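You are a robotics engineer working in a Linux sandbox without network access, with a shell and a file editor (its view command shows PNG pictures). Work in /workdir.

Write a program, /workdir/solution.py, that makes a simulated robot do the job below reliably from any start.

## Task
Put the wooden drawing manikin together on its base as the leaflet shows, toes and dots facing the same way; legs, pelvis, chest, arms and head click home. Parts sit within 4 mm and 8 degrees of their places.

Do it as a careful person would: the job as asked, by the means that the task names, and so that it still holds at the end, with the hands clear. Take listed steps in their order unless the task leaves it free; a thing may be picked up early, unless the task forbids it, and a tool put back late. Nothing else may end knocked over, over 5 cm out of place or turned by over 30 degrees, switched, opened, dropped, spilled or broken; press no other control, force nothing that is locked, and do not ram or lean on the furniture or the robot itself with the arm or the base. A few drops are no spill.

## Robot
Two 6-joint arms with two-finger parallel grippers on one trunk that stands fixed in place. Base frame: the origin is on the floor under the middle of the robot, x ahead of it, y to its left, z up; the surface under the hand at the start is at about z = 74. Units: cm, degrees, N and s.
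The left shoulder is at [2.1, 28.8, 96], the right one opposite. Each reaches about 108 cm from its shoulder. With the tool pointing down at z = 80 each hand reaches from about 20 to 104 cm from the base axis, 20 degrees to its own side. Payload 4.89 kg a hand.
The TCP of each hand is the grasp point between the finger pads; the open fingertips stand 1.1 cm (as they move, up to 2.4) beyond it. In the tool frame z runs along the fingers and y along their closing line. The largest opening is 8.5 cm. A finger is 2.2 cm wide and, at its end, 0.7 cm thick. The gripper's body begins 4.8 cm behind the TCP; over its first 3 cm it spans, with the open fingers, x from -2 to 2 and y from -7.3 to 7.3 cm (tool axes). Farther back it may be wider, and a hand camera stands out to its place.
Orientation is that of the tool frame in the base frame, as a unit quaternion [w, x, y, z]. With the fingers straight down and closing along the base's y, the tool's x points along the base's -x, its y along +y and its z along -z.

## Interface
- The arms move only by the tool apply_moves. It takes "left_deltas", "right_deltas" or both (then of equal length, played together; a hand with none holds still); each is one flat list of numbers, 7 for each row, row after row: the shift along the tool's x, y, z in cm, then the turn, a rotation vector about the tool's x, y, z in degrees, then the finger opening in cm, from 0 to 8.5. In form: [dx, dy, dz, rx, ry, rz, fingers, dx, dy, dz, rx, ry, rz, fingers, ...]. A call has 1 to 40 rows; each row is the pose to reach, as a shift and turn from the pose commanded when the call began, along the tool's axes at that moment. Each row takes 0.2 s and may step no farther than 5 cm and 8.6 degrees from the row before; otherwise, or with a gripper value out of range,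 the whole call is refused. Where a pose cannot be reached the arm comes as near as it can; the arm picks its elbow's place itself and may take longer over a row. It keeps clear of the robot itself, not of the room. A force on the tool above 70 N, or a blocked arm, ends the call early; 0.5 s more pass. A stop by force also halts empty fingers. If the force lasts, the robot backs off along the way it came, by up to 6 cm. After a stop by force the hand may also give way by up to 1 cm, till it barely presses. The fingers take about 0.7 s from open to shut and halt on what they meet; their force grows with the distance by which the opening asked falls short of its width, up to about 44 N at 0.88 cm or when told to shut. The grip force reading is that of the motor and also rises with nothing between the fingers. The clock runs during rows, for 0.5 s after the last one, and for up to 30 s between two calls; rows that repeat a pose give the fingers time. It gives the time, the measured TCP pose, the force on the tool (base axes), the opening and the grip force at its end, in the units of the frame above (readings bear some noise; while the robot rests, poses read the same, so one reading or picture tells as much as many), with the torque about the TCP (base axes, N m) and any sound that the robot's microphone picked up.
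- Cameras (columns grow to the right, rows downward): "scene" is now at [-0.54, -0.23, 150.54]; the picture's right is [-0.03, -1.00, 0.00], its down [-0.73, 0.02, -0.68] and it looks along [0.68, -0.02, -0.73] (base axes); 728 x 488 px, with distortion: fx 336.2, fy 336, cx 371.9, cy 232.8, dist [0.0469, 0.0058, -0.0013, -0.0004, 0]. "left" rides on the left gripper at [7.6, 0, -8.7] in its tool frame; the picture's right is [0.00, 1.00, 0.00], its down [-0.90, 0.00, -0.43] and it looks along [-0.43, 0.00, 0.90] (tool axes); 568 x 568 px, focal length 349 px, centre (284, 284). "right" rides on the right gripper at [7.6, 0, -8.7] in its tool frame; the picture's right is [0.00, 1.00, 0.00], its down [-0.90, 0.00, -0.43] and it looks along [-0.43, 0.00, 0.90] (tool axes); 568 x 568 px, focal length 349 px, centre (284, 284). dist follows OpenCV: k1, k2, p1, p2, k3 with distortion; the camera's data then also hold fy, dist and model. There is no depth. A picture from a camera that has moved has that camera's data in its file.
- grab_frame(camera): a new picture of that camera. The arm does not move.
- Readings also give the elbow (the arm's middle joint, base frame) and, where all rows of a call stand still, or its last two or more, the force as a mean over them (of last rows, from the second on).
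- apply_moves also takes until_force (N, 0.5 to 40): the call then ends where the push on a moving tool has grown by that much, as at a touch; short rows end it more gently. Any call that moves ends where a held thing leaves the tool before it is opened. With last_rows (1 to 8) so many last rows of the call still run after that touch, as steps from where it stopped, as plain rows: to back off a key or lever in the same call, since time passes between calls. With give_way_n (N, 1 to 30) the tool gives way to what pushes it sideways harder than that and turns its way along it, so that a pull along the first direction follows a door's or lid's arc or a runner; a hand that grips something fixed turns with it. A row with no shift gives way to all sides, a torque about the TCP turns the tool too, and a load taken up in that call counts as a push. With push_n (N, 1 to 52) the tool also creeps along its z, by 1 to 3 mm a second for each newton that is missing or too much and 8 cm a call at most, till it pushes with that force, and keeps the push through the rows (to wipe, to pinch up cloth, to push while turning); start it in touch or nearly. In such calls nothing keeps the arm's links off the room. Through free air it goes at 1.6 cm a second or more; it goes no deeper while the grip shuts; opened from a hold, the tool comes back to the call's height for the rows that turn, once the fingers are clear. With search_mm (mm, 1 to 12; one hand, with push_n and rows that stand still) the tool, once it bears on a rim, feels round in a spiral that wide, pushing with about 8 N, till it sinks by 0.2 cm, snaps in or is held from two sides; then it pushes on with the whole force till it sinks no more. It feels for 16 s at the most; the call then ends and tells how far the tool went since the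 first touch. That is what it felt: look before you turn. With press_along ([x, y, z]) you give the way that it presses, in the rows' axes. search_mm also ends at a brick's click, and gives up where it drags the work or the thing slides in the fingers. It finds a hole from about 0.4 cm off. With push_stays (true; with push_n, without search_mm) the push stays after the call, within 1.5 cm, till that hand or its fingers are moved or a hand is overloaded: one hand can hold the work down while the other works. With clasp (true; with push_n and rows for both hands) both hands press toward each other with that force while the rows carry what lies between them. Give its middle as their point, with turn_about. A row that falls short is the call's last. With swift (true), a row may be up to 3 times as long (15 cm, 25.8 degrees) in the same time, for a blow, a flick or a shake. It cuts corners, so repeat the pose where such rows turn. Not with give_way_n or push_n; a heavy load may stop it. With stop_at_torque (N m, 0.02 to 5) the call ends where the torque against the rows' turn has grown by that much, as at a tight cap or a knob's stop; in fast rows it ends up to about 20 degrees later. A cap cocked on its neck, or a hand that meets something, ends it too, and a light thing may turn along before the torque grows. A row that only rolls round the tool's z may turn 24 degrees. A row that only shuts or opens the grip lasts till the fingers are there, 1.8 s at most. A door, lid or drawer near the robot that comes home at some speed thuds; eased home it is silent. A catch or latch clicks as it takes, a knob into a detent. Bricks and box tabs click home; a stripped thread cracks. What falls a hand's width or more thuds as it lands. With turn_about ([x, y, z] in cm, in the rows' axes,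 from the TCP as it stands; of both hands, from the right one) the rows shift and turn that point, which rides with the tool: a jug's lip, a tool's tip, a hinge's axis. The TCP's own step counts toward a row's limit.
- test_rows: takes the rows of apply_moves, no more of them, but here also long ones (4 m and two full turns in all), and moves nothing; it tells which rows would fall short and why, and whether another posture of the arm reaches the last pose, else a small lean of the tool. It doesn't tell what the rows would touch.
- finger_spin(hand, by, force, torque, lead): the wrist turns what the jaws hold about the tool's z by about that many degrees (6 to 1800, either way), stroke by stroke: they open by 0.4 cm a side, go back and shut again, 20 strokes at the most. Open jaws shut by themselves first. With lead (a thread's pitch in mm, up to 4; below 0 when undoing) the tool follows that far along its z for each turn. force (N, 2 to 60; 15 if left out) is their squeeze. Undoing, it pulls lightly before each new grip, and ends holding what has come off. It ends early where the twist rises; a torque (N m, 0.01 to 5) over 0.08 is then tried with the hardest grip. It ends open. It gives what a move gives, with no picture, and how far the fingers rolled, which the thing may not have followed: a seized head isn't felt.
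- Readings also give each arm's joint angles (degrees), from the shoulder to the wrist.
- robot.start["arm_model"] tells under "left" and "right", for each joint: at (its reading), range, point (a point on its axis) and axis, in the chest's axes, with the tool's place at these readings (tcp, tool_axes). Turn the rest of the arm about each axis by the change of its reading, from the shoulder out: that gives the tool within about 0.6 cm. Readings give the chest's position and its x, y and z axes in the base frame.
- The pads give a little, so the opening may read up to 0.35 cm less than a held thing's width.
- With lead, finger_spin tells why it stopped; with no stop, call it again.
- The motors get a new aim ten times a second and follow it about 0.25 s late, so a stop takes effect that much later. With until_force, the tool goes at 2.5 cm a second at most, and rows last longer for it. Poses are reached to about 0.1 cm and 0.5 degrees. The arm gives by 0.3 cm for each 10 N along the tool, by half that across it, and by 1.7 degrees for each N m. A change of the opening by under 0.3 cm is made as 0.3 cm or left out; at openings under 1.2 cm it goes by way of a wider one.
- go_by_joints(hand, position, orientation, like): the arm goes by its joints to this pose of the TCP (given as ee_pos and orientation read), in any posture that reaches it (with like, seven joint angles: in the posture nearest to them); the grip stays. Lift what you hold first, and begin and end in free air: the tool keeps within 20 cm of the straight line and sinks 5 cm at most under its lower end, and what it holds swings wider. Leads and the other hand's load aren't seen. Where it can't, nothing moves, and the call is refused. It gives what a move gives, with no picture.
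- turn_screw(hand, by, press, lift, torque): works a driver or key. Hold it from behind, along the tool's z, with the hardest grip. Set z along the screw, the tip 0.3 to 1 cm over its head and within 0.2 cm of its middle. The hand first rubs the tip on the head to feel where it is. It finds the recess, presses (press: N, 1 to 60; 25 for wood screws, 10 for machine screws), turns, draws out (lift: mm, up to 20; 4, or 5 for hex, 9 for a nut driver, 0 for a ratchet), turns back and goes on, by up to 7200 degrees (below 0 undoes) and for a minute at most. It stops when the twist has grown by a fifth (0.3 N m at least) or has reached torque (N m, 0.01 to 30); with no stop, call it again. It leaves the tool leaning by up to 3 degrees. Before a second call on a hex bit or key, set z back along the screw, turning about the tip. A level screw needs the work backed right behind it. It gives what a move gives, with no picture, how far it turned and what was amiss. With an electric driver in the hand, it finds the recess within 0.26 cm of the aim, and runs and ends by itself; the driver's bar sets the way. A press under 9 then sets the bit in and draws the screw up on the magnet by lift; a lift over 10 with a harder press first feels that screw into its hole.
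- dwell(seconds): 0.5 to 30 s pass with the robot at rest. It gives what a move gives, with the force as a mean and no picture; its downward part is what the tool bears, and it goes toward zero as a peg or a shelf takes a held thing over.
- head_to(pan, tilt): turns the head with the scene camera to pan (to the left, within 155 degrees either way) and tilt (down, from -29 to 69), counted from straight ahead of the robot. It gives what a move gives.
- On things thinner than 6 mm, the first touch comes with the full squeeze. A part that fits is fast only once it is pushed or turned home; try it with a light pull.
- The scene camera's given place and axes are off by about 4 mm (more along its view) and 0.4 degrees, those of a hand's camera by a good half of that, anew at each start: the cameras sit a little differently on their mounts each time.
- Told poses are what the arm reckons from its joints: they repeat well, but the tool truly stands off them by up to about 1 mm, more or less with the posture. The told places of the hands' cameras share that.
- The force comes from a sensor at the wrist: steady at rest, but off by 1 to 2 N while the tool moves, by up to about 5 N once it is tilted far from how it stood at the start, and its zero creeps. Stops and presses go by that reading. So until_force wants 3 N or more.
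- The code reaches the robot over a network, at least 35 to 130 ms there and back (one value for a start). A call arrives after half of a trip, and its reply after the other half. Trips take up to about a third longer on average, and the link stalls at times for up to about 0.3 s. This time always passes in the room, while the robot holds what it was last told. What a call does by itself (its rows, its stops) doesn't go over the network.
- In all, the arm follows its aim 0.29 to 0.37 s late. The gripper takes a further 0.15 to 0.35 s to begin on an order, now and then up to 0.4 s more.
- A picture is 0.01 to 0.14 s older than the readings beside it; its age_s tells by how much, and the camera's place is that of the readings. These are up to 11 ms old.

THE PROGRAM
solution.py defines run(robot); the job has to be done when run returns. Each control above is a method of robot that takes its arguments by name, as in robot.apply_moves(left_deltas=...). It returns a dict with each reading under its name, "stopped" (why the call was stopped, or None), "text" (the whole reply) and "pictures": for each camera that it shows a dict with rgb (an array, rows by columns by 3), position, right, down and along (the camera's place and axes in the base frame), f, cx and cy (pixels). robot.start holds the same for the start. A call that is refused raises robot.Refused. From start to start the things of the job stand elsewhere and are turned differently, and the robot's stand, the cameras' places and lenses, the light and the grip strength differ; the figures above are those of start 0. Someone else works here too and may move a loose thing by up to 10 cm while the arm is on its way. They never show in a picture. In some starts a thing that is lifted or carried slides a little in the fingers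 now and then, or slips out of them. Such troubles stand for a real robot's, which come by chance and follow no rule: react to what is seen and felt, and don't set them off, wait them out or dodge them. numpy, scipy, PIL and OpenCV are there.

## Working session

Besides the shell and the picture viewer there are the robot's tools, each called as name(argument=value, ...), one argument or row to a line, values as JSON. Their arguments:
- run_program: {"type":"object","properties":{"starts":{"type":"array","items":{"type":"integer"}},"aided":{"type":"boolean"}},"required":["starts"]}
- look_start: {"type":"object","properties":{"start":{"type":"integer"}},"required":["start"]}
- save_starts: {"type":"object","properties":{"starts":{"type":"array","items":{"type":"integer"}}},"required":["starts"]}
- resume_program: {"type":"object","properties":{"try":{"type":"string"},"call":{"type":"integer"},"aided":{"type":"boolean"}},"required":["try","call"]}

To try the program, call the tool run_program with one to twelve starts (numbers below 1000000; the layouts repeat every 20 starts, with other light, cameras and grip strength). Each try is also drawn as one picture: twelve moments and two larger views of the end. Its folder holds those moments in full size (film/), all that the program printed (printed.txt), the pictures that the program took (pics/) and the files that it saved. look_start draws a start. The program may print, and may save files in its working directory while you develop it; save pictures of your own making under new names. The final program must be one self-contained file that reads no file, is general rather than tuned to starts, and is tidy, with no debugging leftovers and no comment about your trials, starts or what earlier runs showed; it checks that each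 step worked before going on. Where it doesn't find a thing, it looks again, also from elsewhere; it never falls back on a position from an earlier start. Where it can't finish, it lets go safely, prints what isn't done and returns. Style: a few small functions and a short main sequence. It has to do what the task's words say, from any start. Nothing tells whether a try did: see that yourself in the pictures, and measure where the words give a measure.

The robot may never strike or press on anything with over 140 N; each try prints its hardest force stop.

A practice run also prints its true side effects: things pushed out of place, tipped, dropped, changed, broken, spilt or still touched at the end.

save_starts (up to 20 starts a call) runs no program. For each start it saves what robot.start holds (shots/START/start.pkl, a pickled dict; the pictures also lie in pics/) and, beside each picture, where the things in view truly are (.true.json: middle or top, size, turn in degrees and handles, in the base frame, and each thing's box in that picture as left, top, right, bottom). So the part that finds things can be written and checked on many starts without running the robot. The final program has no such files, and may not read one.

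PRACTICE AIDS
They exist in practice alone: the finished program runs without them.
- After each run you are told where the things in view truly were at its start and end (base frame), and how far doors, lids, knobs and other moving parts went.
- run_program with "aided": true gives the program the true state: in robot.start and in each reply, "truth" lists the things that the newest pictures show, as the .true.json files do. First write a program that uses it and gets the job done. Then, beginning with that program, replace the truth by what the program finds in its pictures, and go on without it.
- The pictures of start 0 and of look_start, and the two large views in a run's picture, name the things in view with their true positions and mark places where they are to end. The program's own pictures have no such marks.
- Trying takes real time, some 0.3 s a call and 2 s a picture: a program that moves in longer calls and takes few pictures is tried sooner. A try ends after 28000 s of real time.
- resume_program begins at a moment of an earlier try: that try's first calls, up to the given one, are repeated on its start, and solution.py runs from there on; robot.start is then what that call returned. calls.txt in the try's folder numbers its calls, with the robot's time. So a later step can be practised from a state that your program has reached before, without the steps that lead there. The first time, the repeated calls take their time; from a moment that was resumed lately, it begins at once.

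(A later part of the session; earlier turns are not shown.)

```bash
cd /workdir && ls runs/044_start106 | head -50; cat runs/044_start106/log.txt | tail -80 | cut -c1-260
```

```text
calls.txt
ck_bent_arm.pkl
ck_bent_leg.pkl
ck_chest.pkl
ck_pelvis.pkl
ck_straight_arm.pkl
ck_straight_leg.pkl
ck_waist_ball.pkl
d000.jpg
d000.pkl
d001.jpg
d001.pkl
d002.jpg
d002.pkl
d003.jpg
d003.pkl
d004.jpg
d004.pkl
d005.jpg
d005.pkl
d006.jpg
d006.pkl
d007.jpg
d007.pkl
d008.jpg
d008.pkl
d009.jpg
d009.pkl
d010.jpg
d010.pkl
d011.jpg
d011.pkl
d012.jpg
d012.pkl
d013.jpg
d013.pkl
d014.jpg
d014.pkl
d015.jpg
d015.pkl
d016.jpg
d016.pkl
d017.jpg
d017.pkl
d018.jpg
d018.pkl
d019.jpg
d019.pkl
d020.jpg
d020.pkl
touch h=0.12 t 458.7 [74.83  7.83 91.3 ] F [-1.9, 1.5, 1.4] T [-0.15, -0.2, 0.32] w 5.37 g 31.5 stop stopped in row 15  {}
press 15 dz=-0.14 t 464.2 [74.86  7.85 91.16] F [-1.6, 1.1, 16.7] T [-0.28, -0.14, 0.25] w 5.37 g 31.5 stop  {'heard': 'snap'}
31 left pelvis m=0.86 d=[-0.02 0.03 0.03 | 0.5 1.3 0.3] 0.83 
   sits [-0.10 0.01 0.06 | -0.1 1.4 0.4] [74.09 6.25 74.04 | 0.1 0.0 -22.5]
===== waist ball robot time 475.5 cpu 54
32 examine waist ball m=1.00 d=[-0.00 -0.03 -0.05 | 0.0 0.3 -11.7] 1.00 1.00 1.00 1.00 1.00 1.00 1.00 1.00 1.00 1.00 1.00 0.99 1.00 1.00 1.00 0.99 1.00 
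33 before grip waist ball m=0.89 d=[-0.04 0.01 0.01 | 0.0 -0.4 1.6] 
gripped t 502.6 [75.2  22.94 76.68] F [-1.5, 0.9, -0.2] T [-0.13, -0.21, 0.03] w 2.88 g 31.4 stop  {}
34 held waist ball m=0.96 d=[-0.03 0.12 -0.02 | 0.1 -0.6 -0.1] 0.70 [0.11 0.03 -0.06 | -0.3 -0.3 0.4]
35 held waist ball m=0.93 d=[0.02 -0.02 0.04 | -0.3 -0.2 0.1] 0.86 [-0.04 0.00 -0.02 | -0.1 -0.4 -0.1]
   off [-0.03 0.00 0.88 | -0.1 0.0 -0.2]
36 held waist ball m=1.00 d=[-0.01 -0.01 0.00 | -0.1 0.0 0.1] 0.86 [-0.00 -0.01 -0.00 | -0.0 -0.1 -0.1]
   off [-0.03 0.00 0.02 | -0.2 0.1 -0.1]
touch h=-0.01 t 526.3 [74.03  7.74 95.48] F [-1.1, 1.5, 0.7] T [-0.18, -0.16, -0.04] w 2.88 g 31.7 stop stopped in row 15  {}
37 left waist ball m=0.81 d=[-0.03 -0.01 0.02 | -0.5 0.6 -0.3] 0.84 
   sits [-0.02 0.00 0.00 | -0.8 0.5 -0.1] [74.11 6.20 74.11 | -0.0 -0.1 -22.6]
===== chest robot time 535.2 cpu 59
38 examine chest m=0.95 d=[-0.03 0.01 0.00 | 0.1 -0.3 0.0] 0.95 0.95 0.80 0.95 0.80 0.95 0.95 0.95 0.82 0.95 0.82 0.95 0.95 0.95 0.51 0.95 0.51 
39 before grip chest m=0.99 d=[0.02 0.05 -0.02 | -0.1 0.0 -0.1] 
gripped t 561.3 [64.1  41.68 76.44] F [-1.7, 0.8, 0.7] T [-0.08, -0.28, 0.21] w 5.55 g 31.6 stop  {}
40 held chest m=0.98 d=[-0.02 -0.04 -0.10 | 0.1 0.4 -0.1] 0.00 [-0.03 -0.02 0.11 | -0.3 0.2 -0.2]
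41 held chest m=0.79 d=[-0.01 0.06 -0.01 | 0.3 -0.0 0.3] 0.81 [0.04 -0.03 -0.03 | -0.2 0.3 -0.3]
   off [-0.11 0.03 1.05 | 0.1 -0.0 0.4]
42 held chest m=0.71 d=[0.00 0.00 0.03 | -0.0 -0.0 -0.1] 0.80 [-0.02 0.00 -0.02 | 0.1 0.0 0.1]
   off [-0.00 0.11 0.10 | 0.1 -0.0 -0.3]
touch h=0.18 t 586.7 [74.74  7.75 99.27] F [-1.6, 1.5, 1.2] T [-0.17, -0.21, 0.22] w 5.55 g 31.7 stop stopped in row 17  {}
press 16 dz=-0.13 t 593.6 [74.73  7.77 99.14] F [-1.8, 1.4, 17.0] T [-0.12, -0.1, 0.18] w 5.55 g 31.4 stop  {'heard': 'snap'}
43 left chest m=0.79 d=[0.02 0.01 0.03 | -0.3 0.4 0.5] 0.79 
   sits [0.01 0.00 0.05 | -0.4 0.3 0.4] [74.10 6.24 74.05 | -0.0 -0.0 -22.5]
===== bent arm robot time 604.9 cpu 64
44 examine bent arm m=0.86 d=[-0.01 -0.00 0.05 | 0.3 0.2 -0.0] 0.86 0.86 0.58 0.35 0.65 0.85 0.85 0.85 0.58 0.36 0.65 0.85 0.86 0.53 0.38 0.20 0.39 
45 before grip bent arm m=0.92 d=[-0.06 -0.06 -0.00 | 0.0 0.0 0.0] 
gripped t 635.0 [ 80.78 -23.17  76.74] F [0.0, 2.2, 0.6] T [-0.33, 0.0, 0.03] w 1.59 g 31.5 stop  {}
46 held bent arm m=0.96 d=[-0.03 0.06 -0.08 | -1.0 -0.1 0.6] 0.00 [0.05 -0.04 0.10 | 0.0 -1.0 -0.6]
47 held bent arm m=0.89 d=[0.03 -0.02 0.05 | -0.6 0.6 0.6] 0.92 [-0.04 0.07 -0.05 | 0.6 0.6 0.4]
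   off [1.46 -0.08 1.02 | -0.9 0.2 0.5]
48 held bent arm m=0.88 d=[-0.02 -0.03 -0.01 | 0.1 -0.4 0.2] 0.93 [-0.01 -0.01 -0.03 | -0.2 0.2 -0.3]
   off [-0.06 -0.09 -0.01 | 0.3 -0.5 0.2]
touch h=0.08 t 660.1 [79.14  3.18 99.53] F [3.1, 4.3, 1.5] T [-0.05, 0.12, 0.27] w 1.59 g 32.2 stop stopped in row 22  {}
press 16 dz=-0.21 t 667.0 [79.13  3.22 99.32] F [5.3, 4.8, 17.4] T [0.41, 0.32, 0.31] w 1.59 g 32.0 stop  {'heard': 'snap'}
49 left bent arm m=0.74 d=[0.08 0.03 -0.09 | 0.4 1.6 -0.4] 0.87 
   sits [-0.02 0.08 -0.01 | -0.1 1.6 -0.4] [74.03 6.14 74.04 | -0.1 0.1 -22.3]
===== straight arm robot time 678.2 cpu 69
50 examine straight arm m=0.97 d=[-0.02 0.00 0.01 | -0.9 -1.1 -0.1] 0.98 0.97 0.68 0.39 0.77 0.98 0.98 0.97 0.90 0.07 0.64 0.97 0.97 0.97 0.43 0.32 0.70 
51 before grip straight arm m=0.99 d=[-0.01 -0.01 0.01 | 0.0 -0.0 0.0] 
gripped t 705.2 [64.51 28.71 76.63] F [-0.4, 0.5, 0.5] T [-0.06, -0.08, 0.03] w 1.44 g 31.7 stop  {}
52 held straight arm m=0.99 d=[-0.06 0.03 -0.10 | 0.3 0.8 0.2] 0.53 [-0.00 -0.04 0.09 | 0.8 -0.2 -0.2]
53 examine straight arm m=0.97 d=[-0.02 0.03 0.01 | -1.4 -1.1 -0.1] 0.97 0.97 0.75 0.38 0.77 0.97 0.97 0.97 0.91 0.06 0.69 0.97 0.97 0.97 0.44 0.28 0.62 
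54 before grip straight arm m=1.00 d=[-0.05 0.14 -0.02 | 0.2 -0.1 -0.2] 
gripped t 749.4 [64.45 31.45 76.82] F [-0.7, 0.8, 0.7] T [-0.13, -0.13, 0.0] w 1.44 g 31.4 stop  {}
55 held straight arm m=0.95 d=[0.09 -0.05 -0.11 | 2.4 3.0 -1.0] 0.00 [-0.01 -0.25 0.03 | -3.6 -0.3 1.6]
56 held straight arm m=0.78 d=[0.04 0.01 0.04 | 0.1 0.1 1.4] 0.83 [-0.05 -0.08 0.01 | -1.3 0.3 0.3]
   off [-1.49 -0.03 0.86 | -0.2 -0.1 1.1]
57 held straight arm m=0.79 d=[0.02 0.00 -0.00 | 0.2 -0.1 0.2] 0.81 [0.01 -0.03 0.00 | -0.3 -0.1 0.0]
   off [0.05 -0.06 0.02 | 0.2 -0.0 0.2]
touch h=0.16 t 771.6 [69.03  7.12 95.27] F [2.7, 4.6, 0.5] T [0.19, -0.09, 0.01] w 1.41 g 31.3 stop stopped in row 20  {}
58 left straight arm m=0.53 d=[-0.04 0.08 -0.13 | -2.1 -1.2 -0.2] 0.71 
   sits [0.08 -0.17 0.22 | -2.2 -5.9 3.5] [73.73 6.43 74.04 | -0.1 0.3 -25.7]
Trouble: the fingers missed the straight arm
59 survey head m=0.00 d=[0.00 0.00 -0.00 | 0.0 -0.0 -0.0] 0.00 
60 survey head m=0.00 d=[0.00 0.00 -0.00 | 0.0 -0.0 -0.0] 0.00 
61 survey head m=0.00 d=[-0.00 0.00 0.00 | -0.0 0.0 0.0] 0.00 
===== straight arm robot time 898.7 cpu 88
Trouble: the straight arm has not been seen
62 survey head m=0.00 d=[-0.00 -0.00 -0.00 | 0.0 -0.0 -0.0] 0.00 
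63 survey head m=0.00 d=[-0.00 -0.00 -0.00 | 0.0 -0.0 -0.0] 0.00 
64 survey head m=0.00 d=[-0.00 -0.00 -0.00 | 0.0 -0.0 -0.0] 0.00 
===== straight arm robot time 999.8 cpu 99
Trouble: the straight arm has not been seen
65 survey head m=0.00 d=[-0.00 -0.00 0.00 | -0.0 -0.0 -0.0] 0.00 
66 survey head m=0.00 d=[-0.00 -0.00 0.00 | -0.0 -0.0 -0.0] 0.00 
67 survey head m=0.00 d=[-0.00 -0.00 -0.00 | 0.0 -0.0 0.0] 0.00 
===== straight arm robot time 1099.5 cpu 110
Trouble: the straight arm has not been seen
68 survey head m=0.00 d=[-0.00 -0.00 -0.00 | 0.0 0.0 -0.0] 0.00 
69 survey head m=0.00 d=[-0.00 -0.00 -0.00 | 0.0 0.0 -0.0] 0.00 
70 survey head m=0.00 d=[0.00 0.00 0.00 | 0.0 -0.0 0.0] 0.00 
===== straight arm robot time 1199.5 cpu 120
Trouble: the straight arm has not been seen
Not done: the straight arm is not on; the head is not on
```

```bash
cd /workdir && head -3 runs/044_start106/calls.txt | cut -c1-400; awk '{print}' runs/044_start106/calls.txt | grep -n -E " (7[6-9][0-9]|80[0-9])\.[0-9]" | cut -c1-260 | head -60; cat dev/log.py dev/dbg.py dev/skip.py; ls runs/044_start106 | grep -v '^d0'
```

```text
1 2.8 s apply_moves
2 4.4 s apply_moves
3 4.5 s grab_frame
345:345 760.8 s apply_moves
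346:346 760.9 s grab_frame
347:347 761.0 s grab_frame
348:348 761.1 s grab_frame
349:349 763.6 s apply_moves
350:350 765.2 s apply_moves
351:351 765.3 s grab_frame
352:352 765.4 s grab_frame
353:353 767.0 s apply_moves
354:354 771.6 s apply_moves
355:355 773.0 s apply_moves
356:356 774.4 s apply_moves
357:357 775.7 s apply_moves
358:358 777.1 s apply_moves
359:359 778.5 s apply_moves
360:360 779.8 s apply_moves
361:361 781.3 s dwell
362:362 783.3 s apply_moves
363:363 785.9 s apply_moves
364:364 786.0 s grab_frame
365:365 786.2 s grab_frame
366:366 788.7 s apply_moves
367:367 792.1 s apply_moves
368:368 794.3 s apply_moves
369:369 797.6 s apply_moves
370:370 802.9 s apply_moves
371:371 805.7 s apply_moves
372:372 805.8 s grab_frame
373:373 808.4 s apply_moves
374:374 808.5 s grab_frame
import builtins
def print(*a):
    with open('log.txt', 'a') as f: builtins.print(*a, file=f)
    if str(a[0]).startswith(('Trouble', 'The man', 'Not done')): builtins.print(*a)


# ======== dev only
import pickle, time
np.set_printoptions(suppress=True, precision=3, linewidth=160)
TRUE = {'manikin base': BASE, 'straight leg': STRAIGHT_LEG, 'bent leg': BENT_LEG, 'pelvis block': PELVIS, 'waist ball': WAIST, 'chest block': CHEST,
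        'straight arm': STRAIGHT_ARM, 'bent arm': BENT_ARM, 'manikin head': HEAD}
def truth_pose(t):
    n = t['name']; ti = t['tilt']
    R = turn(UP, t['yaw']) @ (turn(Y, ti) if n == 'straight leg' else turn(Y, -ti) if n == 'bent leg' else turn(X, -ti) if 'arm' in n else turn(X, ti))
    return shift(t['centre']) @ R @ shift(-TRUE[n].middle)
def overlay(view, bodies, size=568, zoom=True):
    rows = outline(view, bodies)
    if not len(rows): return cv2.resize(view.rgb.astype(np.uint8), (size, size))
    q = view.pixels(rows[:, :3]); off = edge_offsets(view, rows, 2)
    lo, hi = (q.min(0), q.max(0)) if zoom else (np.zeros(2), np.full(2, 528.)); c = (lo + hi) / 2; s = size / ((hi - lo).max() + 40)
    im = cv2.warpAffine(view.rgb.astype(np.uint8), np.array([[s, 0, size / 2 - s * c[0]], [0, s, size / 2 - s * c[1]]]), (size, size), flags=cv2.INTER_CUBIC)
    for _, f in view.fingers:
        h = cv2.convexHull(view.pixels(f).astype(np.float32))[:, 0]
        cv2.polylines(im, [np.round((h - c) * s + size / 2).astype(np.int32)], True, (0, 120, 255))
    for p, o in zip(q, off): cv2.circle(im, tuple(int(x) for x in np.round((p - c) * s + size / 2)), 1, (0, 255, 0) if abs(o) < 1.5 else (255, 0, 0), -1)
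    return im
def tw(T):
    v = untwist(T); return '[%.2f %.2f %.2f | %.1f %.1f %.1f]' % (*v[:3], *np.degrees(v[3:]))
def truth(rig, cam='scene'):
    return {TRUE[t['name']]: t for t in rig.robot.grab_frame(camera=cam)['truth'] if t['name'] in TRUE}
def say(rig, hand, tag=''):
    r = rig.reading
    print(tag, 't', r['time_s'], rig.tool(hand)[:3, 3], 'F', r[hand + '_contact_force'], 'T', r[hand + '_wrist_torque'], 'w', rig.opening(hand), 'g', r[hand + '_grasp_force'], 'stop', (r['stopped'] or '')[:18], {k: v for k, v in r.items() if 'sound' in k or 'heard' in k})
LOG = []
def debug(tag, views, bodies, extra=None):
    n = len(LOG)
    print(n, tag, *[f"{b.part.name} m={b.match:.2f} d={tw(inv(b.guess) @ b.at @ b.pivot)}" for b in bodies[:1]], *[f"{b.match:.2f}" for b in bodies[1:]], '' if extra is None else tw(extra))
    LOG.append(tag)
    pickle.dump(dict(tag=tag, views=[dict(vars(v), rgb=v.rgb.astype(np.uint8)) for v in views], done=[k for k in range(9) for b in bodies if b.part is figure_of(k)], bodies=[(b.part.name, b.guess @ inv(b.pivot), b.at) for b in bodies]), open(f'd{n:03d}.pkl', 'wb'))
    cv2.imwrite(f'd{n:03d}.jpg', np.hstack([overlay(v, bodies, 500) for v in views])[..., ::-1])
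def checkpoint(rig, tag):
    name = lambda d: {p.name: v for p, v in d.items()}
    print('=====', tag, 'robot time', rig.reading['time_s'], 'cpu', round(time.process_time()))
    pickle.dump(dict(t=rig.reading['time_s'], reading={k: v for k, v in rig.reading.items() if k != 'pictures'}, loose=name(rig.loose), base=rig.base, done=rig.done, mount_error=rig.mount_error, leaflets=rig.leaflet, asked=rig.asked,
                     work=None if rig.work_area is None else rig.work_area.points), open(f'ck_{tag.replace(" ", "_")}.pkl', 'wb'))
def restore(rig):
    if 'STATE' not in globals(): return False
    import base64
    s = pickle.loads(base64.b64decode(STATE)); P = {p.name: p for p in TRUE.values()}
    rig.loose = {P[n]: v for n, v in s['loose'].items()}; rig.base, rig.done = s['base'], s['done']
    rig.mount_error, rig.leaflet, rig.asked, rig.work_area = s['mount_error'], s['leaflets'], s['asked'], Delaunay(s['work'])
    return True
SKIP_PRESS = []
class Once(list):
    def __contains__(s, n):
        if list.__contains__(s, n): s.remove(n); return True
        return False
SKIP_PRESS = Once(["straight leg", "bent leg", "straight arm", "bent arm", "pelvis", "chest", "head"])
calls.txt
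ck_bent_arm.pkl
ck_bent_leg.pkl
ck_chest.pkl
ck_pelvis.pkl
ck_straight_arm.pkl
ck_straight_leg.pkl
ck_waist_ball.pkl
film
film.png
log.txt
pics
printed.txt
solution.py
```

```bash
cd /workdir && for r in runs/04[0-4]_* runs/03[4-7]_*; do awk -v r=$r '/===== straight arm/{f=1} /===== head/{f=0} f&&/^(touch|press)/{print r, $0}' $r/log.txt | cut -c1-190; done
```

```text
runs/043_start62 touch h=1.40 t 1451.8 [67.91  7.14 96.45] F [-2.6, -1.2, 3.9] T [-0.26, 0.28, -0.26] w 1.39 g 42.8 stop stopped in row 8 ( {}
runs/043_start62 touch h=0.11 t 1460.8 [67.95  7.15 95.14] F [-2.7, -1.2, 3.9] T [-0.3, 0.32, -0.23] w 1.39 g 42.4 stop stopped in row 16  {}
runs/043_start62 touch h=0.13 t 1586.0 [67.98  7.12 95.25] F [-1.7, -1.0, 4.5] T [-0.32, 0.33, -0.17] w 1.39 g 42.6 stop stopped in row 21  {}
runs/043_start62 press 17 dz=-0.56 t 1596.6 [67.88  7.04 94.69] F [-3.9, -2.7, 21.2] T [-0.38, -0.15, -0.24] w 1.35 g 42.7 stop  {'heard': 'snap'}
runs/044_start100 touch h=0.11 t 1269.8 [67.84  4.36 95.22] F [0.6, 1.8, -1.8] T [0.25, -0.2, -0.21] w 1.4 g 31.6 stop stopped in row 21  {}
runs/044_start100 press 20 dz=-0.28 t 1277.7 [67.86  4.39 94.94] F [0.4, 2.4, 17.8] T [0.49, -0.51, -0.3] w 1.4 g 32.2 stop  {'heard': 'snap'}
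runs/044_start101 touch h=0.14 t 813.5 [72.83  3.99 95.9 ] F [2.8, 2.9, 5.3] T [-0.66, 0.36, 0.22] w 1.44 g 31.3 stop stopped in row 20  {}
runs/044_start101 press 10 dz=-0.22 t 818.9 [72.89  3.98 95.68] F [5.2, 2.0, 14.8] T [-0.53, 0.14, 0.3] w 1.44 g 31.3 stop  {'heard': 'snap'}
runs/044_start102 touch h=0.17 t 1050.2 [67.68  4.21 95.68] F [0.4, -2.1, 1.7] T [0.01, -0.05, 0.18] w 1.36 g 35.0 stop stopped in row 20  {}
runs/044_start102 press 17 dz=-0.25 t 1058.4 [67.73  4.16 95.43] F [1.9, -1.6, 18.8] T [0.17, -0.37, 0.16] w 1.36 g 34.8 stop  {'heard': 'snap'}
runs/044_start103 touch h=0.17 t 947.0 [67.7   4.24 95.64] F [-0.7, 4.1, 2.0] T [-0.09, 0.09, -0.44] w 1.39 g 39.7 stop stopped in row 20  {}
runs/044_start103 press 18 dz=-0.29 t 954.6 [67.76  4.23 95.35] F [1.0, 4.7, 19.5] T [0.1, -0.3, -0.45] w 1.39 g 39.3 stop  {'heard': 'snap'}
runs/044_start104 touch h=0.19 t 753.8 [68.31  3.92 95.36] F [0.5, -2.5, -0.7] T [0.11, -0.11, 0.25] w 1.43 g 36.8 stop stopped in row 20  {}
runs/044_start104 press 23 dz=-0.48 t 762.9 [68.38  3.92 94.88] F [1.1, -2.6, 22.0] T [0.35, -0.43, 0.29] w 1.43 g 37.0 stop  {'heard': 'snap'}
runs/044_start105 touch h=0.18 t 762.8 [68.37  3.84 95.71] F [-0.2, -4.8, 9.6] T [-1.09, 0.38, 0.32] w 1.44 g 35.7 stop stopped in row 20  {}
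runs/044_start105 press 13 dz=-0.24 t 767.8 [68.38  3.81 95.47] F [1.3, -5.4, 22.6] T [-0.91, 0.15, 0.29] w 1.44 g 36.0 stop  {'heard': 'snap'}
runs/044_start106 touch h=0.16 t 771.6 [69.03  7.12 95.27] F [2.7, 4.6, 0.5] T [0.19, -0.09, 0.01] w 1.41 g 31.3 stop stopped in row 20  {}
runs/044_start107 touch h=1.41 t 909.1 [68.05  3.99 96.51] F [-0.6, 0.1, 1.2] T [-0.02, -0.04, -0.08] w 1.44 g 39.1 stop stopped in row 8 ( {}
runs/044_start107 touch h=1.32 t 916.1 [68.06  3.99 96.4 ] F [0.3, 0.2, 1.6] T [0.05, -0.07, -0.08] w 1.41 g 38.7 stop stopped in row 5 ( {}
runs/044_start107 touch h=0.19 t 937.2 [68.46  3.74 95.09] F [-0.3, -0.3, 2.1] T [-0.04, -0.07, -0.04] w 1.41 g 38.8 stop stopped in row 20  {}
runs/044_start107 press 10 dz=-0.22 t 942.7 [68.53  3.76 94.87] F [2.1, -0.2, 12.3] T [0.22, -0.4, -0.13] w 1.41 g 38.6 stop  {'heard': 'snap'}
runs/044_start108 touch h=0.14 t 1008.8 [69.12 -0.18 95.77] F [-0.7, 1.0, 3.5] T [-0.35, 0.17, -0.18] w 1.44 g 38.9 stop stopped in row 21  {}
runs/044_start108 press 14 dz=-0.22 t 1013.8 [69.15 -0.13 95.55] F [1.5, 1.9, 17.4] T [-0.22, -0.11, -0.25] w 1.44 g 39.5 stop  {'heard': 'snap'}
runs/044_start109 touch h=0.16 t 757.8 [68.27  3.82 95.17] F [0.9, 2.6, 4.6] T [-0.5, 0.31, -0.1] w 1.41 g 33.9 stop stopped in row 20  {}
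runs/044_start109 press 14 dz=-0.23 t 763.1 [68.29  3.87 94.94] F [2.8, 3.2, 18.1] T [-0.24, 0.09, -0.08] w 1.41 g 33.4 stop  {'heard': 'snap'}
runs/034_start83 touch h=0.15 t 1438.7 [68.32  5.91 95.29] F [0.5, -0.2, -1.1] T [0.28, -0.35, 0.12] w 1.39 g 44.9 stop stopped in row 21  {}
runs/034_start83 press 7 dz=-0.21 t 1442.6 [68.36  5.94 95.08] F [1.7, 0.4, 6.0] T [0.3, -0.61, 0.04] w 1.39 g 44.6 stop  {'heard': 'snap'}
runs/034_start86 touch h=0.15 t 1379.2 [68.87  7.48 95.4 ] F [0.7, 0.4, 4.7] T [-0.29, 0.3, 0.04] w 1.4 g 36.7 stop stopped in row 21  {}
runs/034_start86 press 11 dz=-0.23 t 1384.2 [68.91  7.48 95.17] F [0.5, 0.6, 15.9] T [-0.21, -0.01, 0.02] w 1.4 g 36.7 stop  {'heard': 'snap'}
runs/034_start87 touch h=0.16 t 1787.3 [67.79  4.93 95.63] F [0.2, 0.0, 3.7] T [-0.02, 0.19, 0.22] w 1.39 g 37.6 stop stopped in row 20  {}
runs/034_start87 press 16 dz=-0.28 t 1795.8 [67.81  4.91 95.35] F [1.6, 0.8, 20.1] T [0.19, -0.24, 0.15] w 1.39 g 37.8 stop  {'heard': 'snap'}awk: fatal: cannot open file `runs/040_start62/log.txt' for reading: No such file or directory
awk: fatal: cannot open file `runs/041_start62/log.txt' for reading: No such file or directory
awk: fatal: cannot open file `runs/042_start62/log.txt' for reading: No such file or directory
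awk: fatal: cannot open file `runs/035_start81/log.txt' for reading: No such file or directory
awk: fatal: cannot open file `runs/036_start81/log.txt' for reading: No such file or directory
```

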